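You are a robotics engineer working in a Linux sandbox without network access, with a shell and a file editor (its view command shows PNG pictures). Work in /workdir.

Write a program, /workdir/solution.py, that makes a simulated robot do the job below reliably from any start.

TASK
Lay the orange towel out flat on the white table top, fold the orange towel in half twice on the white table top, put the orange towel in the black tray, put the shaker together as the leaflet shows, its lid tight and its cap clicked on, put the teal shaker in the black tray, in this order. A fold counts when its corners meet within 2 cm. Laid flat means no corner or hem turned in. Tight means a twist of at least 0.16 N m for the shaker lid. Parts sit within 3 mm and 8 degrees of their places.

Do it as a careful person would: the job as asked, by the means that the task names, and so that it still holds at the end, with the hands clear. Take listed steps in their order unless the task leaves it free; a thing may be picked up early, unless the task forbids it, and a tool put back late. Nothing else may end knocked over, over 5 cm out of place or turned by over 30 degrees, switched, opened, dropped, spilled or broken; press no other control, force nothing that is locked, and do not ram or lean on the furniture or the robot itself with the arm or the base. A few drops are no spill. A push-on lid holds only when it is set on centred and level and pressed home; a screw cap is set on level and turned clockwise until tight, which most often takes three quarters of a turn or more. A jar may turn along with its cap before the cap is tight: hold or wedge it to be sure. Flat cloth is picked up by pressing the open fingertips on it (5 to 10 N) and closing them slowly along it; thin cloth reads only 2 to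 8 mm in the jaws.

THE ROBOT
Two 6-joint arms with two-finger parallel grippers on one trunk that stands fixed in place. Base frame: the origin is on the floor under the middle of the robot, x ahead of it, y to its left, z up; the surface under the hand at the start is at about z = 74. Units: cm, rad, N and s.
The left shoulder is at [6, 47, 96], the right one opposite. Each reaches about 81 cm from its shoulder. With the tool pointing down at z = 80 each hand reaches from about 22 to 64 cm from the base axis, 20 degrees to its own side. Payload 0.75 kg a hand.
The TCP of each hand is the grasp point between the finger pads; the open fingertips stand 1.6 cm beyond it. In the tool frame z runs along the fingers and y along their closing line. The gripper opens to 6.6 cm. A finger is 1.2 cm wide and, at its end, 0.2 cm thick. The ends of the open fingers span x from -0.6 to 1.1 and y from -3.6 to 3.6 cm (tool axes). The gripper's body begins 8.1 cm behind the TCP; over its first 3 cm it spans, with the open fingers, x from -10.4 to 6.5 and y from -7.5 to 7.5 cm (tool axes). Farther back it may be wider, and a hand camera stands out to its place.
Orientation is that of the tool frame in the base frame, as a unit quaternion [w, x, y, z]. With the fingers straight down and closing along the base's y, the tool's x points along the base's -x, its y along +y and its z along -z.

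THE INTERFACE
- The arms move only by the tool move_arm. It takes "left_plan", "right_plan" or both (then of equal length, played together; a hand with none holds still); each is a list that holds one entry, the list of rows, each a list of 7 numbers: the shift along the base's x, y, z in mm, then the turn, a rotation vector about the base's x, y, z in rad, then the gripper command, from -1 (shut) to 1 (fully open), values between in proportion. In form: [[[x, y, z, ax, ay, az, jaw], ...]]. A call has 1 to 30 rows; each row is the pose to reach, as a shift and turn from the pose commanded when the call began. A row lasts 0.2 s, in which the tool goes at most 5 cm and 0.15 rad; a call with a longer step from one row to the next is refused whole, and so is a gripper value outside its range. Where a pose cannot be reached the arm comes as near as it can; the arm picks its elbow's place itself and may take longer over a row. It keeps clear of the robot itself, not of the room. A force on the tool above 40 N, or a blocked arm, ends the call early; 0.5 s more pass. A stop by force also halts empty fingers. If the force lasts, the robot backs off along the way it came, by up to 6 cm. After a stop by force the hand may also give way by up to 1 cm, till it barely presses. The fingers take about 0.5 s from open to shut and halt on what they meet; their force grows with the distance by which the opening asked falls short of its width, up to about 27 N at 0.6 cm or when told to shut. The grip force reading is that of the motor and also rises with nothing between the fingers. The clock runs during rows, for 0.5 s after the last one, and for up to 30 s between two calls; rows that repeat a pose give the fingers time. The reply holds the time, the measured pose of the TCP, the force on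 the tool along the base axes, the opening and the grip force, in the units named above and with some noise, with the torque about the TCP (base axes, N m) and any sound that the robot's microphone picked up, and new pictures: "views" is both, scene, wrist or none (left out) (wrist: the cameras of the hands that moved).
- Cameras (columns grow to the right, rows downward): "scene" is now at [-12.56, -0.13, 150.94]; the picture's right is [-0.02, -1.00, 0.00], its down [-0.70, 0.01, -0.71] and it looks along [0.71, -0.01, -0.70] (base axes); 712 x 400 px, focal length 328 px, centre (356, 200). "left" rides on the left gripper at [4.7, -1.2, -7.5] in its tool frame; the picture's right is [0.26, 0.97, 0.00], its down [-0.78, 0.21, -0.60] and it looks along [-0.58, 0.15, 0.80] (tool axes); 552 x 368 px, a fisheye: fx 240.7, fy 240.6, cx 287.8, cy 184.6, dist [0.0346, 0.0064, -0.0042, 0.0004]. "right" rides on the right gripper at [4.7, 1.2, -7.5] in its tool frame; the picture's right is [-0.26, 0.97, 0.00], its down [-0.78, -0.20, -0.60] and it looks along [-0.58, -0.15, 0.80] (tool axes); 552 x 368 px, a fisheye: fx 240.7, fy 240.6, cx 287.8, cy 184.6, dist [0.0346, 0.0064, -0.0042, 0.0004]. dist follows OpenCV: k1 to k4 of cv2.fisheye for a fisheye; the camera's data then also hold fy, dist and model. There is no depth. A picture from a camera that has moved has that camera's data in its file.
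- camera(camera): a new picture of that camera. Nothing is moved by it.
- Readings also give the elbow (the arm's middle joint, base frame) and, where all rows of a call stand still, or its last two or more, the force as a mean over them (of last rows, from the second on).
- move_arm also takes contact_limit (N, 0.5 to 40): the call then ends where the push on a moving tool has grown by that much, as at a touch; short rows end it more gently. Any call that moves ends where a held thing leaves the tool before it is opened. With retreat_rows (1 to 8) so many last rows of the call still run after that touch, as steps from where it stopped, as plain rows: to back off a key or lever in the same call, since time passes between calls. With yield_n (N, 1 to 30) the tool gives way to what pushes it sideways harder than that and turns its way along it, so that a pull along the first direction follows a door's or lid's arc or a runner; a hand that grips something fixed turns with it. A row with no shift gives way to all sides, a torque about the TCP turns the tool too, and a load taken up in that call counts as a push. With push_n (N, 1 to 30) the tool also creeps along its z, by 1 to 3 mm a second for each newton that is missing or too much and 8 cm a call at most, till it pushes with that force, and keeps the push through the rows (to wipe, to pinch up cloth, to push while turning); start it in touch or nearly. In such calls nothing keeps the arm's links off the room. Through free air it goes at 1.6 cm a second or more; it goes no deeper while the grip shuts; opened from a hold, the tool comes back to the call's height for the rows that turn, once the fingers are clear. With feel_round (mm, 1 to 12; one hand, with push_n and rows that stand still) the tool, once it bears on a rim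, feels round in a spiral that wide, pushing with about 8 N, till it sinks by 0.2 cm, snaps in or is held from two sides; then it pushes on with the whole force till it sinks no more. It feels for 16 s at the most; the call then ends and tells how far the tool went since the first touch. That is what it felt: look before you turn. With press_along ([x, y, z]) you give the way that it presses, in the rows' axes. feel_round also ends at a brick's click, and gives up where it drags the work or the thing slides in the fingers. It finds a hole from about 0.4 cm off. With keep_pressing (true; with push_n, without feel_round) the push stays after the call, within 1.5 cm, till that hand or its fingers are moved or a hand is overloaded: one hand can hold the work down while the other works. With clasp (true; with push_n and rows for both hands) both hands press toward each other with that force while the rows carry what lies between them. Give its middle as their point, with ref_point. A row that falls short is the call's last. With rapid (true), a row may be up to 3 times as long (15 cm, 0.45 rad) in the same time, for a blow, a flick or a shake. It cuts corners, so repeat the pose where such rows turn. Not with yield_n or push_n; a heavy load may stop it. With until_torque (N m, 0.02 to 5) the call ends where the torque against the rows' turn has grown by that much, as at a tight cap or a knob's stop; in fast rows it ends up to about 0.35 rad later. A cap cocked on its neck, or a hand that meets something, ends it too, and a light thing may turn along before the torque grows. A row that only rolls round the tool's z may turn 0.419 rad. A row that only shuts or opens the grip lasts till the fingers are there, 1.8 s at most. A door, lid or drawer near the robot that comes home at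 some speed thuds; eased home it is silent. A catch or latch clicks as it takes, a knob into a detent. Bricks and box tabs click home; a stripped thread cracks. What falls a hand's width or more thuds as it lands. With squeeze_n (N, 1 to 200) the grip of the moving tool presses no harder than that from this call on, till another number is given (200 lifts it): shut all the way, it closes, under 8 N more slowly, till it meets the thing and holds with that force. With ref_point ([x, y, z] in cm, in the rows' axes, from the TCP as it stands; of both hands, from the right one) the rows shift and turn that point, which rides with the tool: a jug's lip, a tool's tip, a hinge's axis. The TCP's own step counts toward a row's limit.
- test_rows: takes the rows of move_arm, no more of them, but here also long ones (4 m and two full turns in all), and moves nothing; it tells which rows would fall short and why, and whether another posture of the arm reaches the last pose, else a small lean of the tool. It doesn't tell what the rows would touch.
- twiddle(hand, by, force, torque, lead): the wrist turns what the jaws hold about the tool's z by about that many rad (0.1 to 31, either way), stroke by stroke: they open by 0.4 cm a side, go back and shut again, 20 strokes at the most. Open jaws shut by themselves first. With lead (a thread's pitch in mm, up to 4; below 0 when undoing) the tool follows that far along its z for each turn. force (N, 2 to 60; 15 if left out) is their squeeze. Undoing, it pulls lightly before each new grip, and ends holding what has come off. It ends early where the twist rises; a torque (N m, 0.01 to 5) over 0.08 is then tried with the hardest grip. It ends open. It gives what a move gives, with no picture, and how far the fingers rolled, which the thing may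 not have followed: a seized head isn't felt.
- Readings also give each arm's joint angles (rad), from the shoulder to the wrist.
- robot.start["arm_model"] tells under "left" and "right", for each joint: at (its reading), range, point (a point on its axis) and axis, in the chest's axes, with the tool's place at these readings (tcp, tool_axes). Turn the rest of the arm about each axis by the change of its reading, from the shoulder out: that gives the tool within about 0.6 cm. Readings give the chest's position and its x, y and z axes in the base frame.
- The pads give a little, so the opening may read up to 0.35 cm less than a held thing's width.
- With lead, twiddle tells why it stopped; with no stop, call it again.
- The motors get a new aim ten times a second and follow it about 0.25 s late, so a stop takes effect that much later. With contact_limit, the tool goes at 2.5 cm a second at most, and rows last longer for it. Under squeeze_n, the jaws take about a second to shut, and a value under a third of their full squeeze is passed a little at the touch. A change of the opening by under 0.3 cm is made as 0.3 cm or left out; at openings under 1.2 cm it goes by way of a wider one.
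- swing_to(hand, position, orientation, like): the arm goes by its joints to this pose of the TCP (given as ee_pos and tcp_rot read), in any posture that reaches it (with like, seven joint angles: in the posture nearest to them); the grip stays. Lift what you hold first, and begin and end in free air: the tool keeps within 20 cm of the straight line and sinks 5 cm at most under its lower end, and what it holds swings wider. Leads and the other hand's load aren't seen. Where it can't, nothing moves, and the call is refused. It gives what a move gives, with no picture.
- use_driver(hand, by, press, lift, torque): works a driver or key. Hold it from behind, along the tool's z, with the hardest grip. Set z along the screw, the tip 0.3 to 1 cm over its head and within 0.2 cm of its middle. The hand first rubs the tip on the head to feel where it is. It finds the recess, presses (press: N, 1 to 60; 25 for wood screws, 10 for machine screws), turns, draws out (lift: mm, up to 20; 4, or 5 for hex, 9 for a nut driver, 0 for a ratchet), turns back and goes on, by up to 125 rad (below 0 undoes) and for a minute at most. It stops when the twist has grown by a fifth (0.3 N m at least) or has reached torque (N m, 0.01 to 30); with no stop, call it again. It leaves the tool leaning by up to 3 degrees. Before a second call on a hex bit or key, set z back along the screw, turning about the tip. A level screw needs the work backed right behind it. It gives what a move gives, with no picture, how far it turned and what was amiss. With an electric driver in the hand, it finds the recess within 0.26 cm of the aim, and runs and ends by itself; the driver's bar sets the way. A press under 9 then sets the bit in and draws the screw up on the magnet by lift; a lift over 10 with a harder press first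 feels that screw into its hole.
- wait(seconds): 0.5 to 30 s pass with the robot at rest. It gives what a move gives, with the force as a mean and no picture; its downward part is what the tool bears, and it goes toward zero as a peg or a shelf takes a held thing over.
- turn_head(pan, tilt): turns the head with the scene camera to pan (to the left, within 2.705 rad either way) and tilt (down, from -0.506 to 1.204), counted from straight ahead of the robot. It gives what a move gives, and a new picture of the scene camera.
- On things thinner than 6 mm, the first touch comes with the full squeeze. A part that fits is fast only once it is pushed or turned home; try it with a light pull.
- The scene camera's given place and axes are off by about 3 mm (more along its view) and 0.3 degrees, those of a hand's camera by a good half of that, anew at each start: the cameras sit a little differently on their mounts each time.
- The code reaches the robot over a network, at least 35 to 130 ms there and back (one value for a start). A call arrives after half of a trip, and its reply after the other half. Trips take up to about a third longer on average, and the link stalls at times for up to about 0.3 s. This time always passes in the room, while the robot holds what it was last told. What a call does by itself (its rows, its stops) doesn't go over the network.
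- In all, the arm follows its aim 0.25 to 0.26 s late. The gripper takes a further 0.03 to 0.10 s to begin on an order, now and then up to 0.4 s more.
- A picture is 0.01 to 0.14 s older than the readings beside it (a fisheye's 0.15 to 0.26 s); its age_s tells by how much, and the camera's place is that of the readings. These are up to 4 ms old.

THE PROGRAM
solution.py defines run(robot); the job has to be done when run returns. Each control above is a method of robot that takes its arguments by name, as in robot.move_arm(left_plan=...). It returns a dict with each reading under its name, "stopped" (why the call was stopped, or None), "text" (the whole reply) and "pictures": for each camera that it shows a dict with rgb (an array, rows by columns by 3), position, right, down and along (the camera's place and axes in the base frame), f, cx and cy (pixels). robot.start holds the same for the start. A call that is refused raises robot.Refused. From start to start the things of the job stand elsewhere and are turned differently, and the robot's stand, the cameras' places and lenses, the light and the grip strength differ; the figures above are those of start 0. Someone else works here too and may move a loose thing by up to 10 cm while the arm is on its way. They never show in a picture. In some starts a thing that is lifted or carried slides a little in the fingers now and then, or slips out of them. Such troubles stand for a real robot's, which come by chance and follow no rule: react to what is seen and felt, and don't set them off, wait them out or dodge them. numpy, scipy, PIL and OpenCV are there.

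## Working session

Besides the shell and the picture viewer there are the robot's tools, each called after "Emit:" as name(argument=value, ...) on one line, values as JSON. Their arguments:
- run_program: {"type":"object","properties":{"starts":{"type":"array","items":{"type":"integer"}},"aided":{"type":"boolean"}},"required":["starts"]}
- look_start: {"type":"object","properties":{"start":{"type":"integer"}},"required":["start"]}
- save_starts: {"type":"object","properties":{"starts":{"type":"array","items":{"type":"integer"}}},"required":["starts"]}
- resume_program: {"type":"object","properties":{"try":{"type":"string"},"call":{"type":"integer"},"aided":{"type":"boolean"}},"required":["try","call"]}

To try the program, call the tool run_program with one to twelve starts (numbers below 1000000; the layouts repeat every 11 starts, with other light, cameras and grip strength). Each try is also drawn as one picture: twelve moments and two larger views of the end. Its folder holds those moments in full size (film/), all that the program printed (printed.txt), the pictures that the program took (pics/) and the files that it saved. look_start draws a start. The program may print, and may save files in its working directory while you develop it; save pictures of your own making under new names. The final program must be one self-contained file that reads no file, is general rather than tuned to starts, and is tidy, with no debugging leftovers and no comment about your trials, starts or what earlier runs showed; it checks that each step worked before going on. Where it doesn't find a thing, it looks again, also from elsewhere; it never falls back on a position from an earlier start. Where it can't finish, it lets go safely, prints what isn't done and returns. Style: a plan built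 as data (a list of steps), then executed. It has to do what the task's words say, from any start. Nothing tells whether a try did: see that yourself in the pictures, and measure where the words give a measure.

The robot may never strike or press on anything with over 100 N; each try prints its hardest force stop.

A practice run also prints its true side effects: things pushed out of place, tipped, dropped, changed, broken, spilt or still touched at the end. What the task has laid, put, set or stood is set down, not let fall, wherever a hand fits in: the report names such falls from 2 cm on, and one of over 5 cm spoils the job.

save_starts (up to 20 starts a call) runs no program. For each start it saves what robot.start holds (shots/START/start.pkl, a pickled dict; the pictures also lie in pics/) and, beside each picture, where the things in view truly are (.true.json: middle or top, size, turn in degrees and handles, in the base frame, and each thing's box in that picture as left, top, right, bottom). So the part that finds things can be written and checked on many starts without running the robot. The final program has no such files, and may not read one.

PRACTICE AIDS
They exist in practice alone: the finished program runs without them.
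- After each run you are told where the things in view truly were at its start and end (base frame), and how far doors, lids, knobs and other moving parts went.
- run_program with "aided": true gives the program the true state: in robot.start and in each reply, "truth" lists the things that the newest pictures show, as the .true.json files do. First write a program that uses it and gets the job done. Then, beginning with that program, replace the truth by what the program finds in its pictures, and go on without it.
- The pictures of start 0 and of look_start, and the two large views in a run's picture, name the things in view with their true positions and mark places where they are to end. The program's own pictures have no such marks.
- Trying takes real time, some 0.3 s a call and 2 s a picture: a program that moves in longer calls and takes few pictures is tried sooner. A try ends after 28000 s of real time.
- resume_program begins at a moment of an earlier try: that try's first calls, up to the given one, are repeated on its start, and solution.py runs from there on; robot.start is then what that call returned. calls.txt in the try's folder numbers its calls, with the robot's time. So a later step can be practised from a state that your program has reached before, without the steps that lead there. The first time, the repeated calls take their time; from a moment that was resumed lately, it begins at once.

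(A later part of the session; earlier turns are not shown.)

Emit:
run_program(starts=[22,23,24,25,26,27,28,29,30,31,32,33], aided=true)

```text
start 22: the program ran to its end; ended at 442 s after 239 calls; force stops 2, the hardest at 46 N; side effects: none; picture: runs/050_start22/film.png
truly, at the start (base frame, cm): orange towel middle [62.5, 12.7, 76.5], its own corners [[65.9, 21.6, 74.3], [59.9, 7.1, 74.3], [56.5, -2.1, 74.3], [67.2, 23.5, 74.3]], 24% lying open; white table top top [59.5, -9.0, 74.0], turned -90.0 degrees; black tray top [52.1, -42.5, 74.4], turned -99.0 degrees; teal shaker middle [49.6, 15.8, 81.5], turned -106.0 degrees; whisk ball middle [41.0, 9.6, 75.8], turned -88.0 degrees; yellow strainer middle [34.0, 34.8, 75.1], turned -79.0 degrees; carry ring middle [44.3, 30.1, 74.4], turned 16.0 degrees; shaker lid middle [54.9, 27.5, 76.3], turned 87.0 degrees; spout cap middle [35.7, 11.7, 74.8], turned 89.0 degrees; orange seal cup middle [41.5, 57.3, 74.6], turned -90.0 degrees; orange seal cup middle [41.5, 51.8, 74.6], turned -90.0 degrees; screw bonnet middle [52.5, 57.8, 74.8], turned 90.0 degrees; coil spring middle [46.5, 51.7, 74.7], turned -90.0 degrees; tap body middle [51.8, 90.8, 77.2], turned -90.0 degrees; valve stem middle [43.0, 96.7, 78.1], turned -90.0 degrees; screw bonnet middle [52.5, 50.8, 74.8], turned 90.0 degrees
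truly, at the end (base frame, cm): orange towel middle [48.4, -42.7, 75.8], its own corners [[43.6, -30.9, 74.7], [42.5, -32.9, 76.8], [43.0, -31.1, 76.1], [43.5, -30.7, 75.7]], 26% lying open; white table top top [59.5, -9.0, 74.0], turned -90.0 degrees; black tray top [52.1, -42.5, 74.4], turned -99.0 degrees; teal shaker middle [59.9, 34.6, 81.5], turned -113.0 degrees; whisk ball middle [29.8, 27.6, 75.8], turned -95.0 degrees; yellow strainer middle [34.0, 34.8, 75.1], turned -79.0 degrees; carry ring middle [44.3, 30.1, 74.4], turned 16.0 degrees; shaker lid middle [54.9, 27.5, 76.3], turned 87.0 degrees; spout cap middle [51.7, 36.2, 74.8], turned 35.0 degrees; orange seal cup middle [41.5, 57.3, 74.6], turned -90.0 degrees; orange seal cup middle [41.5, 51.8, 74.6], turned -90.0 degrees; blue tap lever middle [42.7, 44.7, 74.8], turned -90.0 degrees; folded blue t-shirt middle [44.5, -72.7, 79.2], turned -90.0 degrees; folded blue t-shirt middle [44.5, -73.2, 77.1], turned -89.0 degrees; folded blue t-shirt middle [44.5, -72.7, 75.0], turned -91.0 degrees; screw bonnet middle [52.5, 57.8, 74.8], turned 90.0 degrees

start 23: the program ran to its end; ended at 698 s after 368 calls; force stops 3, the hardest at 48 N; side effects: none; picture: runs/050_start23/film.png
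truly, at the start (base frame, cm): orange towel middle [62.4, 12.2, 76.4], its own corners [[65.6, 22.9, 74.3], [59.7, 7.6, 74.3], [52.9, -2.4, 74.3], [67.5, 23.6, 78.5]], 29% lying open; white table top top [59.5, -9.0, 74.0], turned -90.0 degrees; black tray top [50.9, -41.2, 74.4], turned -83.0 degrees; teal shaker middle [37.6, 13.9, 81.5], turned -70.0 degrees; whisk ball middle [44.9, 15.8, 75.8], turned -97.0 degrees; yellow strainer middle [29.0, 27.5, 75.1], turned -95.0 degrees; carry ring middle [44.7, 30.0, 74.4], turned 34.0 degrees; shaker lid middle [55.2, 30.7, 76.3], turned 71.0 degrees; spout cap middle [53.3, 20.9, 74.8], turned 96.0 degrees
truly, at the end (base frame, cm): orange towel middle [42.6, -8.9, 75.5], its own corners [[42.1, -14.9, 79.8], [40.9, 13.5, 74.3], [55.4, 5.8, 74.3], [42.9, -26.7, 74.7]], 43% lying open; white table top top [59.5, -9.0, 74.0], turned -90.0 degrees; black tray top [50.9, -41.2, 74.4], turned -83.0 degrees; teal shaker middle [35.0, 32.5, 81.5], turned -65.0 degrees; whisk ball middle [50.9, 35.3, 75.8], turned -58.0 degrees; yellow strainer middle [29.0, 27.5, 75.1], turned -95.0 degrees; carry ring middle [44.7, 30.0, 74.4], turned 34.0 degrees; shaker lid middle [55.2, 30.7, 76.3], turned 71.0 degrees; spout cap middle [30.8, 35.6, 74.8], turned 70.0 degrees; orange seal cup middle [41.5, 57.3, 74.6], turned -90.0 degrees; orange seal cup middle [41.5, 51.8, 74.6], turned -90.0 degrees; blue tap lever middle [42.7, 44.7, 74.8], turned -90.0 degrees; folded blue t-shirt middle [44.5, -72.7, 79.2], turned -90.0 degrees; folded blue t-shirt middle [44.5, -73.2, 77.1], turned -89.0 degrees; folded blue t-shirt middle [44.5, -72.7, 75.0], turned -91.0 degrees; screw bonnet middle [52.5, 57.8, 74.8], turned 90.0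 degrees

start 24: the program ran to its end; ended at 691 s after 358 calls; force stops 2, the hardest at 51 N; side effects: none; picture: runs/050_start24/film.png
truly, at the start (base frame, cm): orange towel middle [62.3, 12.7, 76.6], its own corners [[65.9, 21.6, 74.3], [59.9, 7.1, 74.3], [56.5, -2.1, 74.3], [67.8, 22.6, 75.3]], 23% lying open; white table top top [59.5, -9.0, 74.0], turned -90.0 degrees; black tray top [56.2, -45.7, 74.4], turned -88.0 degrees; teal shaker middle [47.0, 10.4, 81.5], turned -54.0 degrees; whisk ball middle [38.8, 8.2, 75.8], turned -98.0 degrees; yellow strainer middle [35.0, 29.1, 75.1], turned -82.0 degrees; carry ring middle [47.4, 30.8, 74.4], turned 14.0 degrees; shaker lid middle [60.6, 28.3, 76.3], turned 106.0 degrees; spout cap middle [44.4, 18.6, 74.8], turned 104.0 degrees; blue tap lever middle [42.7, 44.7, 74.8], turned -90.0 degrees
truly, at the end (base frame, cm): orange towel middle [57.7, -43.6, 75.6], its own corners [[45.9, -46.9, 74.7], [47.0, -48.5, 76.4], [45.7, -48.1, 75.9], [45.3, -48.2, 75.4]], 26% lying open; white table top top [59.5, -9.0, 74.0], turned -90.0 degrees; black tray top [56.2, -45.7, 74.4], turned -88.0 degrees; teal shaker middle [56.0, 34.4, 81.5], turned -57.0 degrees; whisk ball middle [30.1, 36.0, 75.8], turned -102.0 degrees; yellow strainer middle [35.0, 29.1, 75.1], turned -82.0 degrees; carry ring middle [46.3, 32.5, 74.4], turned -9.0 degrees; shaker lid middle [60.6, 28.3, 76.3], turned 106.0 degrees; spout cap middle [27.6, 26.5, 74.8], turned 128.0 degrees; orange seal cup middle [41.5, 57.3, 74.6], turned -90.0 degrees; orange seal cup middle [41.5, 51.8, 74.6], turned -90.0 degrees; blue tap lever middle [42.7, 44.7, 74.8], turned -90.0 degrees; folded blue t-shirt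 middle [44.5, -72.7, 79.2], turned -90.0 degrees; folded blue t-shirt middle [44.5, -73.2, 77.1], turned -89.0 degrees; folded blue t-shirt middle [44.5, -72.7, 75.0], turned -91.0 degrees; screw bonnet middle [52.5, 57.8, 74.8], turned 90.0 degrees

start 25: the program ran to its end; ended at 675 s after 347 calls; force stops 1, the hardest at 40 N; side effects: none; picture: runs/050_start25/film.png
truly, at the start (base frame, cm): orange towel middle [62.2, 12.5, 76.7], its own corners [[65.8, 21.8, 74.3], [59.8, 7.1, 74.3], [56.1, -2.1, 74.3], [67.3, 22.3, 74.4]], 22% lying open; white table top top [59.5, -9.0, 74.0], turned -90.0 degrees; black tray top [50.7, -39.1, 74.4], turned -77.0 degrees; teal shaker middle [51.6, 17.8, 81.5], turned -91.0 degrees; whisk ball middle [35.8, 14.2, 75.8], turned -89.0 degrees; yellow strainer middle [30.7, 30.5, 75.1], turned -76.0 degrees; carry ring middle [43.5, 31.6, 74.4], turned 0.0 degrees; shaker lid middle [60.8, 25.7, 76.3], turned 56.0 degrees; spout cap middle [48.4, 24.9, 74.8], turned 82.0 degrees; orange seal cup middle [41.5, 57.3, 74.6], turned -90.0 degrees; coil spring middle [46.5, 57.2, 74.7], turned -90.0 degrees; orange seal cup middle [41.5, 51.8, 74.6], turned -90.0 degrees; screw bonnet middle [52.5, 57.8, 74.8], turned 90.0 degrees; coil spring middle [46.5, 51.7, 74.7], turned -90.0 degrees; tap body middle [51.8, 90.8, 77.2], turned -90.0 degrees; screw bonnet middle [52.5, 50.8, 74.8], turned 90.0 degrees
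truly, at the end (base frame, cm): orange towel middle [42.9, 0.6, 74.4], its own corners [[52.9, -21.8, 74.3], [53.5, 22.9, 74.3], [28.4, 21.2, 75.4], [28.1, -21.3, 74.3]], 89% lying open; white table top top [59.5, -9.0, 74.0], turned -90.0 degrees; black tray top [50.7, -39.1, 74.4], turned -77.0 degrees; teal shaker middle [59.8, 30.4, 81.5], turned -165.0 degrees; whisk ball middle [34.0, 35.8, 75.8], turned 19.0 degrees; yellow strainer middle [30.7, 30.5, 75.1], turned -76.0 degrees; carry ring middle [43.5, 31.6, 74.4], turned 0.0 degrees; shaker lid middle [53.8, 34.8, 76.3], turned 63.0 degrees; spout cap middle [27.8, 36.0, 74.8], turned 97.0 degrees; orange seal cup middle [41.5, 57.3, 74.6], turned -90.0 degrees; orange seal cup middle [41.5, 51.8, 74.6], turned -90.0 degrees; blue tap lever middle [42.7, 44.7, 74.8], turned -90.0 degrees; folded blue t-shirt middle [44.5, -72.7, 79.2], turned -90.0 degrees; folded blue t-shirt middle [44.5, -73.2, 77.1], turned -89.0 degrees; folded blue t-shirt middle [44.5, -72.7, 75.0], turned -91.0 degrees; screw bonnet middle [52.5, 57.8, 74.8], turned 90.0 degrees

start 26: the program ran to its end; ended at 642 s after 331 calls; force stops 0; side effects: none; picture: runs/050_start26/film.png
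truly, at the start (base frame, cm): orange towel middle [62.3, 12.7, 76.5], its own corners [[65.9, 21.6, 74.3], [59.9, 7.1, 74.3], [56.4, -2.1, 74.3], [67.5, 23.1, 74.3]], 23% lying open; white table top top [59.5, -9.0, 74.0], turned -90.0 degrees; black tray top [50.0, -40.0, 74.4], turned -104.0 degrees; teal shaker middle [51.1, 17.7, 81.5], turned -92.0 degrees; whisk ball middle [33.6, 19.8, 75.8], turned -63.0 degrees; yellow strainer middle [31.3, 27.2, 75.1], turned -84.0 degrees; carry ring middle [44.0, 32.9, 74.4], turned 14.0 degrees; shaker lid middle [56.1, 28.0, 76.3], turned 105.0 degrees; spout cap middle [41.4, 14.7, 74.8], turned 89.0 degrees; orange seal cup middle [41.5, 57.3, 74.6], turned -90.0 degrees; orange seal cup middle [41.5, 51.8, 74.6], turned -90.0 degrees; screw bonnet middle [52.5, 57.8, 74.8], turned 90.0 degrees; coil spring middle [46.5, 51.7, 74.7], turned -90.0 degrees; tap body middle [51.8, 90.8, 77.2], turned -90.0 degrees; valve stem middle [43.0, 96.7, 78.1], turned -90.0 degrees; screw bonnet middle [52.5, 50.8, 74.8], turned 90.0 degrees
truly, at the end (base frame, cm): orange towel middle [39.6, -2.0, 74.5], its own corners [[27.1, 21.0, 74.7], [31.0, -17.5, 76.4], [49.0, -25.8, 74.3], [56.6, 18.1, 74.3]], 89% lying open; white table top top [59.5, -9.0, 74.0], turned -90.0 degrees; black tray top [50.0, -40.0, 74.4], turned -104.0 degrees; teal shaker middle [60.9, 33.8, 81.5], turned -28.0 degrees; whisk ball middle [33.8, 29.0, 75.8], turned -36.0 degrees; yellow strainer middle [53.9, 35.4, 75.1], turned -91.0 degrees; carry ring middle [44.0, 32.9, 74.4], turned 14.0 degrees; shaker lid middle [29.3, 34.9, 76.3], turned 99.0 degrees; spout cap middle [27.7, 28.6, 74.8], turned 18.0 degrees; orange seal cup middle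 [41.5, 57.3, 74.6], turned -90.0 degrees; orange seal cup middle [41.5, 51.8, 74.6], turned -90.0 degrees; blue tap lever middle [42.7, 44.7, 74.8], turned -90.0 degrees; folded blue t-shirt middle [44.5, -72.7, 79.2], turned -90.0 degrees; folded blue t-shirt middle [44.5, -73.2, 77.1], turned -89.0 degrees; folded blue t-shirt middle [44.5, -72.7, 75.0], turned -91.0 degrees; screw bonnet middle [52.5, 57.8, 74.8], turned 90.0 degrees

start 27: the program ran to its end; ended at 700 s after 361 calls; force stops 2, the hardest at 49 N; side effects: none; picture: runs/050_start27/film.png
truly, at the start (base frame, cm): orange towel middle [62.4, 12.7, 76.5], its own corners [[65.9, 21.6, 74.3], [59.9, 7.1, 74.3], [56.5, -2.1, 74.3], [67.2, 23.3, 74.3]], 24% lying open; white table top top [59.5, -9.0, 74.0], turned -90.0 degrees; black tray top [53.4, -43.9, 74.4], turned -83.0 degrees; teal shaker middle [46.9, 9.5, 81.5], turned -69.0 degrees; whisk ball middle [31.6, 16.2, 75.8], turned -83.0 degrees; yellow strainer middle [30.2, 26.7, 75.1], turned -68.0 degrees; carry ring middle [50.7, 18.9, 74.4], turned -14.0 degrees; shaker lid middle [55.1, 28.3, 76.3], turned 77.0 degrees; spout cap middle [41.3, 24.6, 74.8], turned 93.0 degrees; black tray middle [53.4, -43.9, 75.4], turned -83.0 degrees; blue tap lever middle [42.7, 44.7, 74.8], turned -90.0 degrees; white tap lever middle [51.7, 44.7, 74.8], turned -90.0 degrees
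truly, at the end (base frame, cm): orange towel middle [55.2, -44.1, 75.6], its own corners [[44.5, -50.9, 75.3], [44.1, -51.8, 75.9], [45.9, -51.5, 76.4], [44.5, -50.7, 74.7]], 28% lying open; white table top top [59.5, -9.0, 74.0], turned -90.0 degrees; black tray top [53.4, -43.9, 74.4], turned -83.0 degrees; teal shaker middle [60.2, 34.3, 81.5], turned -70.0 degrees; whisk ball middle [31.0, 35.6, 75.8], turned -87.0 degrees; yellow strainer middle [30.2, 26.7, 75.1], turned -68.0 degrees; carry ring middle [47.2, 31.8, 74.4], turned -14.0 degrees; shaker lid middle [55.1, 28.3, 76.3], turned 77.0 degrees; spout cap middle [41.3, 24.6, 74.8], turned 93.0 degrees; orange seal cup middle [41.5, 57.3, 74.6], turned -90.0 degrees; orange seal cup middle [41.5, 51.8, 74.6], turned -90.0 degrees; blue tap lever middle [42.7, 44.7, 74.8], turned -90.0 degrees; folded blue t-shirt middle [44.5, -72.7, 79.2], turned -90.0 degrees; folded blue t-shirt middle [44.5, -73.2, 77.1], turned -89.0 degrees; folded blue t-shirt middle [44.5, -72.7, 75.0], turned -91.0 degrees; screw bonnet middle [52.5, 57.8, 74.8], turned 90.0 degrees

start 28: the program ran to its end; ended at 667 s after 335 calls; force stops 0; side effects: none; picture: runs/050_start28/film.png
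truly, at the start (base frame, cm): orange towel middle [62.5, 12.7, 76.5], its own corners [[65.9, 21.6, 74.3], [59.9, 7.1, 74.3], [56.5, -2.1, 74.3], [67.2, 23.5, 74.3]], 24% lying open; white table top top [59.5, -9.0, 74.0], turned -90.0 degrees; black tray top [59.6, -39.9, 74.4], turned -86.0 degrees; teal shaker middle [50.9, 14.9, 81.5], turned -68.0 degrees; whisk ball middle [34.8, 9.5, 75.8], turned -126.0 degrees; yellow strainer middle [40.7, 34.2, 75.1], turned -69.0 degrees; carry ring middle [51.5, 25.1, 74.4], turned -1.0 degrees; shaker lid middle [63.5, 32.0, 76.3], turned 53.0 degrees; spout cap middle [42.3, 23.1, 74.8], turned 67.0 degrees; blue tap lever middle [42.7, 44.7, 74.8], turned -90.0 degrees
truly, at the end (base frame, cm): orange towel middle [34.4, -2.6, 74.6], its own corners [[26.2, 19.6, 74.8], [28.2, -24.5, 74.8], [28.9, -25.3, 74.4], [26.1, 18.6, 74.3]], 51% lying open; white table top top [59.5, -9.0, 74.0], turned -90.0 degrees; black tray top [59.6, -39.9, 74.4], turned -86.0 degrees; teal shaker middle [55.6, 34.6, 81.5], turned -61.0 degrees; whisk ball middle [31.6, 33.8, 75.8], turned -132.0 degrees; yellow strainer middle [40.7, 34.2, 75.1], turned -69.0 degrees; carry ring middle [50.9, 26.4, 74.4], turned -18.0 degrees; shaker lid middle [63.5, 32.0, 76.3], turned 53.0 degrees; spout cap middle [30.8, 26.9, 74.8], turned 76.0 degrees; orange seal cup middle [41.5, 57.3, 74.6], turned -90.0 degrees; orange seal cup middle [41.5, 51.8, 74.6], turned -90.0 degrees; blue tap lever middle [42.7, 44.7, 74.8], turned -90.0 degrees; folded blue t-shirt middle [44.5, -72.7, 79.2], turned -90.0 degrees; folded blue t-shirt middle [44.5, -73.2, 77.1], turned -89.0 degrees; folded blue t-shirt middle [44.5, -72.7, 75.0], turned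 -91.0 degrees; screw bonnet middle [52.5, 57.8, 74.8], turned 90.0 degrees

start 29: the program ran to its end; ended at 855 s after 447 calls; force stops 0; side effects: none; picture: runs/050_start29/film.png
truly, at the start (base frame, cm): orange towel middle [62.5, 12.7, 76.5], its own corners [[65.9, 21.7, 74.3], [59.9, 7.2, 74.3], [56.5, -2.1, 74.3], [67.2, 23.6, 74.3]], 24% lying open; white table top top [59.5, -9.0, 74.0], turned -90.0 degrees; black tray top [46.1, -43.7, 74.4], turned -97.0 degrees; teal shaker middle [37.5, 13.1, 81.5], turned -81.0 degrees; whisk ball middle [29.5, 18.0, 75.8], turned -102.0 degrees; yellow strainer middle [36.9, 27.5, 75.1], turned -66.0 degrees; carry ring middle [50.6, 32.4, 74.4], turned -37.0 degrees; shaker lid middle [65.0, 31.2, 76.3], turned 123.0 degrees; spout cap middle [53.6, 18.8, 74.8], turned 100.0 degrees; black tray middle [46.1, -43.7, 75.4], turned -97.0 degrees; blue tap lever middle [42.7, 44.8, 74.8], turned -90.0 degrees; white tap lever middle [51.7, 44.8, 74.8], turned -90.0 degrees
truly, at the end (base frame, cm): orange towel middle [42.3, -44.1, 75.8], its own corners [[31.0, -46.5, 74.8], [30.0, -46.6, 74.7], [30.4, -45.9, 76.1], [31.6, -47.8, 74.7]], 26% lying open; white table top top [59.5, -9.0, 74.0], turned -90.0 degrees; black tray top [46.1, -43.7, 74.4], turned -97.0 degrees; teal shaker middle [58.9, 34.7, 81.5], turned -76.0 degrees; whisk ball middle [28.2, 28.3, 75.8], turned -107.0 degrees; yellow strainer middle [36.9, 27.5, 75.1], turned -66.0 degrees; carry ring middle [50.6, 32.4, 74.4], turned -37.0 degrees; shaker lid middle [65.0, 31.2, 76.3], turned 123.0 degrees; spout cap middle [31.2, 35.5, 74.8], turned 106.0 degrees; orange seal cup middle [41.5, 57.3, 74.6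], turned -90.0 degrees; orange seal cup middle [41.5, 51.8, 74.6], turned -90.0 degrees; blue tap lever middle [42.7, 44.8, 74.8], turned -90.0 degrees; folded blue t-shirt middle [44.5, -72.7, 79.2], turned -90.0 degrees; black tray middle [46.1, -43.7, 75.4], turned -97.0 degrees; folded blue t-shirt middle [44.6, -73.2, 77.1], turned -89.0 degrees; screw bonnet middle [52.5, 57.8, 74.8], turned 90.0 degrees

start 30: the program ran to its end; ended at 702 s after 379 calls; force stops 3, the hardest at 41 N; side effects: none; picture: runs/050_start30/film.png
truly, at the start (base frame, cm): orange towel middle [62.3, 12.7, 76.5], its own corners [[65.9, 21.6, 74.3], [59.9, 7.2, 74.3], [56.4, -2.1, 74.3], [67.7, 22.8, 74.3]], 23% lying open; white table top top [59.5, -9.0, 74.0], turned -90.0 degrees; black tray top [46.0, -38.6, 74.4], turned -83.0 degrees; teal shaker middle [50.2, 12.2, 81.5], turned -94.0 degrees; whisk ball middle [33.1, 12.0, 75.8], turned -61.0 degrees; yellow strainer middle [34.8, 28.4, 75.1], turned -75.0 degrees; carry ring middle [45.8, 30.5, 74.4], turned -28.0 degrees; shaker lid middle [57.3, 29.5, 76.3], turned 76.0 degrees; spout cap middle [46.1, 18.9, 74.8], turned 68.0 degrees; orange seal cup middle [41.5, 57.3, 74.6], turned -90.0 degrees; orange seal cup middle [41.5, 51.8, 74.6], turned -90.0 degrees; screw bonnet middle [52.5, 57.8, 74.8], turned 90.0 degrees; coil spring middle [46.5, 51.8, 74.7], turned -90.0 degrees; tap body middle [51.7, 90.8, 77.2], turned -90.0 degrees; valve stem middle [43.0, 96.8, 78.1], turned -90.0 degrees; screw bonnet middle [52.5, 50.8, 74.8], turned 90.0 degrees
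truly, at the end (base frame, cm): orange towel middle [48.3, -39.0, 75.7], its own corners [[36.4, -44.7, 74.7], [39.0, -45.7, 76.5], [38.7, -46.5, 76.0], [35.8, -44.6, 76.4]], 28% lying open; white table top top [59.5, -9.0, 74.0], turned -90.0 degrees; black tray top [46.1, -38.6, 74.4], turned -83.0 degrees; teal shaker middle [52.4, 34.3, 81.5], turned -102.0 degrees; whisk ball middle [30.4, 35.6, 75.8], turned -65.0 degrees; yellow strainer middle [34.8, 28.4, 75.1], turned -75.0 degrees; carry ring middle [45.8, 30.5, 74.4], turned -28.0 degrees; shaker lid middle [57.3, 29.5, 76.3], turned 76.0 degrees; spout cap middle [27.7, 30.1, 74.8], turned 125.0 degrees; orange seal cup middle [41.5, 57.3, 74.6], turned -90.0 degrees; orange seal cup middle [41.5, 51.8, 74.6], turned -90.0 degrees; blue tap lever middle [42.7, 44.8, 74.8], turned -90.0 degrees; folded blue t-shirt middle [44.5, -72.7, 79.2], turned -90.0 degrees; coil spring middle [46.5, 51.8, 74.7], turned -90.0 degrees; folded blue t-shirt middle [44.6, -73.2, 77.1], turned -89.0 degrees; folded blue t-shirt middle [44.5, -72.6, 75.0], turned -91.0 degrees

start 31: the program ran to its end; ended at 833 s after 445 calls; force stops 0; side effects: none; picture: runs/050_start31/film.png
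truly, at the start (base frame, cm): orange towel middle [62.2, 12.7, 76.7], its own corners [[65.9, 21.6, 74.3], [59.9, 7.1, 74.3], [56.4, -2.1, 74.3], [68.5, 22.0, 78.6]], 22% lying open; white table top top [59.5, -9.0, 74.0], turned -90.0 degrees; black tray top [47.0, -41.1, 74.4], turned -92.0 degrees; teal shaker middle [50.3, 18.1, 81.5], turned -95.0 degrees; whisk ball middle [38.1, 11.6, 75.8], turned -92.0 degrees; yellow strainer middle [30.5, 17.2, 75.1], turned -126.0 degrees; carry ring middle [45.1, 33.6, 74.4], turned 1.0 degrees; shaker lid middle [59.2, 30.8, 76.3], turned 54.0 degrees; spout cap middle [39.6, 22.5, 74.8], turned 93.0 degrees; black tray middle [47.0, -41.1, 75.4], turned -92.0 degrees
truly, at the end (base frame, cm): orange towel middle [41.7, -42.0, 75.8], its own corners [[35.0, -31.0, 75.3], [34.1, -30.9, 75.5], [34.2, -34.3, 76.2], [35.1, -31.0, 74.7]], 26% lying open; white table top top [59.5, -9.0, 74.0], turned -90.0 degrees; black tray top [47.0, -41.1, 74.4], turned -92.0 degrees; teal shaker middle [49.1, 28.1, 77.0], turned -35.0 degrees; whisk ball middle [31.0, 35.1, 75.8], turned -85.0 degrees; yellow strainer middle [55.7, 37.4, 75.1], turned -155.0 degrees; carry ring middle [45.1, 33.6, 74.4], turned 1.0 degrees; shaker lid middle [59.2, 30.8, 76.3], turned 54.0 degrees; spout cap middle [28.1, 28.5, 74.8], turned 139.0 degrees; orange seal cup middle [41.5, 57.3, 74.6], turned -90.0 degrees; orange seal cup middle [41.5, 51.8, 74.6], turned -90.0 degrees; folded blue t-shirt middle [44.5, -72.7, 79.2], turned -90.0 degrees; blue tap lever middle [42.7, 44.7, 74.8], turned -90.0 degrees; folded blue t-shirt middle [44.5, -73.2, 77.1], turned -89.0 degrees; black tray middle [47.0, -41.1, 75.4], turned -92.0 degrees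; folded blue t-shirt middle [44.5, -72.7, 75.0], turned -91.0 degrees

start 32: the program ran to its end; ended at 540 s after 292 calls; force stops 0; side effects: none; picture: runs/050_start32/film.png
truly, at the start (base frame, cm): orange towel middle [62.5, 12.7, 76.5], its own corners [[65.9, 21.7, 74.3], [59.9, 7.2, 74.3], [56.5, -2.1, 74.3], [67.2, 23.6, 74.3]], 24% lying open; white table top top [59.5, -9.0, 74.0], turned -90.0 degrees; black tray top [49.9, -41.2, 74.4], turned -97.0 degrees; teal shaker middle [44.3, 12.9, 81.5], turned -69.0 degrees; whisk ball middle [36.9, 22.1, 75.8], turned -103.0 degrees; yellow strainer middle [44.2, 30.7, 75.1], turned -95.0 degrees; carry ring middle [53.5, 25.0, 74.4], turned -10.0 degrees; shaker lid middle [65.9, 32.3, 76.3], turned 58.0 degrees; spout cap middle [32.7, 11.9, 74.8], turned 92.0 degrees; black tray middle [49.9, -41.2, 75.4], turned -97.0 degrees
truly, at the end (base frame, cm): orange towel middle [45.0, -42.1, 75.7], its own corners [[32.7, -42.5, 76.1], [32.4, -41.3, 77.4], [33.7, -42.9, 77.5], [33.4, -43.5, 75.2]], 26% lying open; white table top top [59.5, -9.0, 74.0], turned -90.0 degrees; black tray top [49.9, -41.2, 74.4], turned -97.0 degrees; teal shaker middle [58.3, 33.2, 81.5], turned -72.0 degrees; whisk ball middle [51.3, 35.7, 75.8], turned -108.0 degrees; yellow strainer middle [44.2, 30.7, 75.1], turned -95.0 degrees; carry ring middle [33.2, 31.9, 74.4], turned -15.0 degrees; shaker lid middle [65.9, 32.3, 76.3], turned 58.0 degrees; spout cap middle [39.7, 25.2, 74.8], turned 172.0 degrees; orange seal cup middle [41.5, 57.3, 74.6], turned -90.0 degrees; orange seal cup middle [41.5, 51.8, 74.6], turned -90.0 degrees; blue tap lever middle [42.7, 44.8, 74.8], turned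 -90.0 degrees; coil spring middle [46.5, 51.8, 74.7], turned -90.0 degrees; folded blue t-shirt middle [44.5, -72.7, 79.2], turned -90.0 degrees; folded blue t-shirt middle [44.6, -73.2, 77.1], turned -89.0 degrees; screw bonnet middle [52.5, 57.8, 74.8], turned 90.0 degrees

start 33: the program ran to its end; ended at 854 s after 441 calls; force stops 6, the hardest at 54 N; side effects: none; picture: runs/050_start33/film.png
truly, at the start (base frame, cm): orange towel middle [62.5, 12.7, 76.5], its own corners [[65.9, 21.6, 74.3], [59.9, 7.1, 74.3], [56.5, -2.1, 74.3], [67.2, 23.5, 74.3]], 24% lying open; white table top top [59.5, -9.0, 74.0], turned -90.0 degrees; black tray top [52.1, -42.5, 74.4], turned -99.0 degrees; teal shaker middle [49.6, 15.8, 81.5], turned -106.0 degrees; whisk ball middle [41.0, 9.6, 75.8], turned -88.0 degrees; yellow strainer middle [34.0, 34.8, 75.1], turned -79.0 degrees; carry ring middle [44.3, 30.1, 74.4], turned 16.0 degrees; shaker lid middle [54.9, 27.5, 76.3], turned 87.0 degrees; spout cap middle [35.7, 11.7, 74.8], turned 89.0 degrees; blue tap lever middle [42.7, 44.7, 74.8], turned -90.0 degrees
truly, at the end (base frame, cm): orange towel middle [54.7, -42.4, 75.6], its own corners [[42.3, -46.0, 75.3], [41.7, -45.6, 75.8], [43.5, -45.8, 76.6], [42.5, -46.0, 74.7]], 26% lying open; white table top top [59.5, -9.0, 74.0], turned -90.0 degrees; black tray top [52.1, -42.5, 74.4], turned -99.0 degrees; teal shaker middle [59.7, 34.4, 81.5], turned -98.0 degrees; whisk ball middle [29.5, 27.8, 75.8], turned -96.0 degrees; yellow strainer middle [34.0, 34.8, 75.1], turned -79.0 degrees; carry ring middle [44.3, 30.1, 74.4], turned 16.0 degrees; shaker lid middle [54.9, 27.5, 76.3], turned 87.0 degrees; spout cap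 middle [52.1, 36.0, 74.8], turned 35.0 degrees; orange seal cup middle [41.5, 57.3, 74.6], turned -90.0 degrees; orange seal cup middle [41.5, 51.8, 74.6], turned -90.0 degrees; blue tap lever middle [42.7, 44.7, 74.8], turned -90.0 degrees; folded blue t-shirt middle [44.5, -72.7, 79.2], turned -90.0 degrees; folded blue t-shirt middle [44.5, -73.2, 77.1], turned -89.0 degrees; folded blue t-shirt middle [44.5, -72.7, 75.0], turned -91.0 degrees; screw bonnet middle [52.5, 57.8, 74.8], turned 90.0 degrees
```

```bash
cd /workdir && ls && wc -l src/*.py && python3 tmp/q.py 050 | head -250
```

```text
__pycache__
bak
dev
pics
runs
shots
solution.py
src
start0
tmp
   170 src/a_core.py
   410 src/b_rig.py
   231 src/c_see.py
   230 src/d_bench.py
   192 src/e_parts.py
   153 src/f_towel.py
   522 src/g_cloth.py
   409 src/h_shaker.py
   108 src/i_plan.py
  2425 total
== 050_start22 VARIANT 0.8 4.6 3.0 across<CHECK make_room True c61 t99> sides [14.72, 26.94, 17.08, 25.99] 
  P [0.62] 
     trail     c80 B(-5.8 -24.8 z0.4) C-D(1.6 -2.0 z0.3)  
  P [0.43] 
     stretch   c101 B(-1.0 17.7 z32.9) C-D(0.3 17.1 z9.6)  
     before_op c108 B(12.0 16.2 z14.9) C-D(-18.5 11.0 z0.7) [ 56.98 -21.01  76.68] lean 0 
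     opened    c110 B(12.1 16.1 z14.9) C-D(-19.2 14.2 z0.7)  
     lay_tips  c115 B(12.2 16.1 z14.9) C-D(-19.2 14.2 z0.7)  
  P [0.35] 
     stretch   c131 B(-2.1 -1.0 z32.8) C-D(-2.4 0.7 z3.7)  
     before_op c136 B(-27.9 -0.8 z2.4) C-D(28.7 -0.1 z0.3) [31.87 17.91 75.14] [ 31.79 -23.4   75.15] lean 1 1 
     opened    c138 B(-28.4 -0.9 z1.1) C-D(28.9 -0.1 z0.3)  sides [28.02, 44.53, 28.74, 43.74] <CHECK spread True c144 t271 open 0.98> 
  P [0.35, 0.23] l9.5:2.0 r9.5:4.0 l10.7:-0.1 r12.7:0.1 
     before_op c165 B(4.5 0.6 z2.2) C-D(0.2 1.3 z3.0) [34.17 18.79 75.92] [ 31.95 -22.15  75.55] lean 28 28 
     opened    c167 B(2.5 0.3 z4.7) C-D(-0.8 1.4 z1.0)  sides [13.89, 44.52, 14.58, 45.08] 
     fold_leng c173 B(-0.1 1.0 z1.2) C-D(-0.8 1.4 z1.0)  <CHECK fold_lengthwise True c173 t319 gaps [1.   1.61]> <[187] move_arm STOPPED: stopped in row 2 (right hand): the force on th> <[188] move_arm STOPPED: stopped in row 5 (right hand): the force on th> 
  P [(2, [35.6, -20.0], 18.0, 0, 4.8, 0.62)] 
     pinch_up  c191 B(-0.2 0.4 z1.3) C-D(-1.3 1.5 z4.9)  r17.4:5.8 r18.0:0.9 
     before_op c199 A[28.7  1.4  0.4] B(-0.1 0.4 z1.3) C(0.3 -1.0 z3.3) D(1.2 -2.1 z3.5) [33.94 -0.71 76.41] lean 14 
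     opened    c201 A[28.7  1.4  0.3] B(-0.2 0.4 z1.3) C(0.2 0.0 z2.3) D(1.3 -1.2 z2.6)  sides [14.11, 22.06, 14.82, 22.43] 
     fold_cros c206 A[28.7  1.4  0.3] B(-0.2 0.4 z1.4) C(0.1 0.0 z1.9) D(1.1 -1.2 z2.5)  <CHECK fold_crosswise True c206 t381 gaps [0.1  0.45 0.5  1.56 1.63 2.0> 
  P [(3, [37.3, -17.8], 20.0, 0, 5.0, 0.78)] 
     pinch_up  c220 A[29.   0.5  0.3] B(-0.2 0.4 z1.4) C(0.1 0.0 z1.9) D(0.7 -1.4 z2.5)  
     tow       c223 A[ 32.6 -13.    0.3] B(-0.2 0.4 z1.4) C(0.2 0.0 z1.9) D(1.1 -1.2 z2.5) [ 45.42 -27.24  81.54] lean 19 
     tow       c225 A[ 40.1 -27.2   2.7] B(0.0 0.0 z4.3) C(-0.6 -1.0 z4.6) D(-0.3 -3.3 z5.1) [ 52.65 -42.12  81.56] lean 19 
     tow       c227 A[ 43.6 -30.9   0.7] B(-0.1 0.2 z1.8) C(-0.6 -0.2 z2.1) D(-1.1 -2.0 z2.8) [ 47.9  -51.07  78.28] lean 20 
     before_op c228 A[ 43.6 -30.9   0.7] B(-0.1 0.2 z1.8) C(-0.6 -0.2 z2.1) D(-1.1 -2.0 z2.8) [ 47.9  -51.07  78.28] lean 20 
     opened    c230 A[ 43.6 -30.9   0.7] B(-0.1 0.2 z1.7) C(-0.6 -0.2 z2.1) D(-1.1 -2.0 z2.8)  
     stow_towe c235 A[ 43.6 -30.9   0.7] B(-0.1 0.2 z1.7) C(-0.6 -0.2 z2.1) D(-1.1 -2.0 z2.8)  <CHECK stow_towel False c235 t432 gaps [0.22 0.63 0.64 1.87 2.28 2.42]> 
== 050_start23 VARIANT 1.8 4.6 2.4 hang<CHECK make_room True c65 t101> sides [21.93, 27.43, 21.64, 31.72] 
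  P [0.5] 
     trail     c84 B(8.7 -19.0 z0.3) C-D(-3.2 -0.3 z2.0)  <[90] move_arm STOPPED: stopped in row 2 (left hand): the held thing le> 
  P [0.59] 
     stretch   c106 B(0.6 -18.1 z10.5) C-D(0.7 -19.3 z32.4)  
     before_op c113 B(-11.5 -16.8 z0.3) C-D(19.4 -12.2 z3.8) [ 56.38 -21.46  76.76] lean 0 
     opened    c115 B(-11.7 -16.8 z0.3) C-D(19.9 -13.4 z0.4)  
     lay_tips  c120 B(-11.7 -16.9 z0.3) C-D(20.1 -13.6 z0.9)  
  P [0.31] 
     stretch   c135 B(-1.4 -1.1 z31.1) C-D(-3.1 -0.3 z3.9)  
     before_op c140 B(-25.7 -0.6 z1.2) C-D(27.3 -1.7 z0.3) [31.74 17.14 74.99] [ 31.68 -23.16  75.23] lean 1 1 
     opened    c142 B(-24.4 -0.8 z0.4) C-D(27.0 -3.4 z0.3)  Traceback (most recent call last):
  File "/workdir/tmp/q.py", line 21, in <module>
    if l.startswith('   box'): print('sides',l[l.rindex('['):-2],end=' ')
                                               ~~~~~~~~^^^^^
ValueError: substring not found
```

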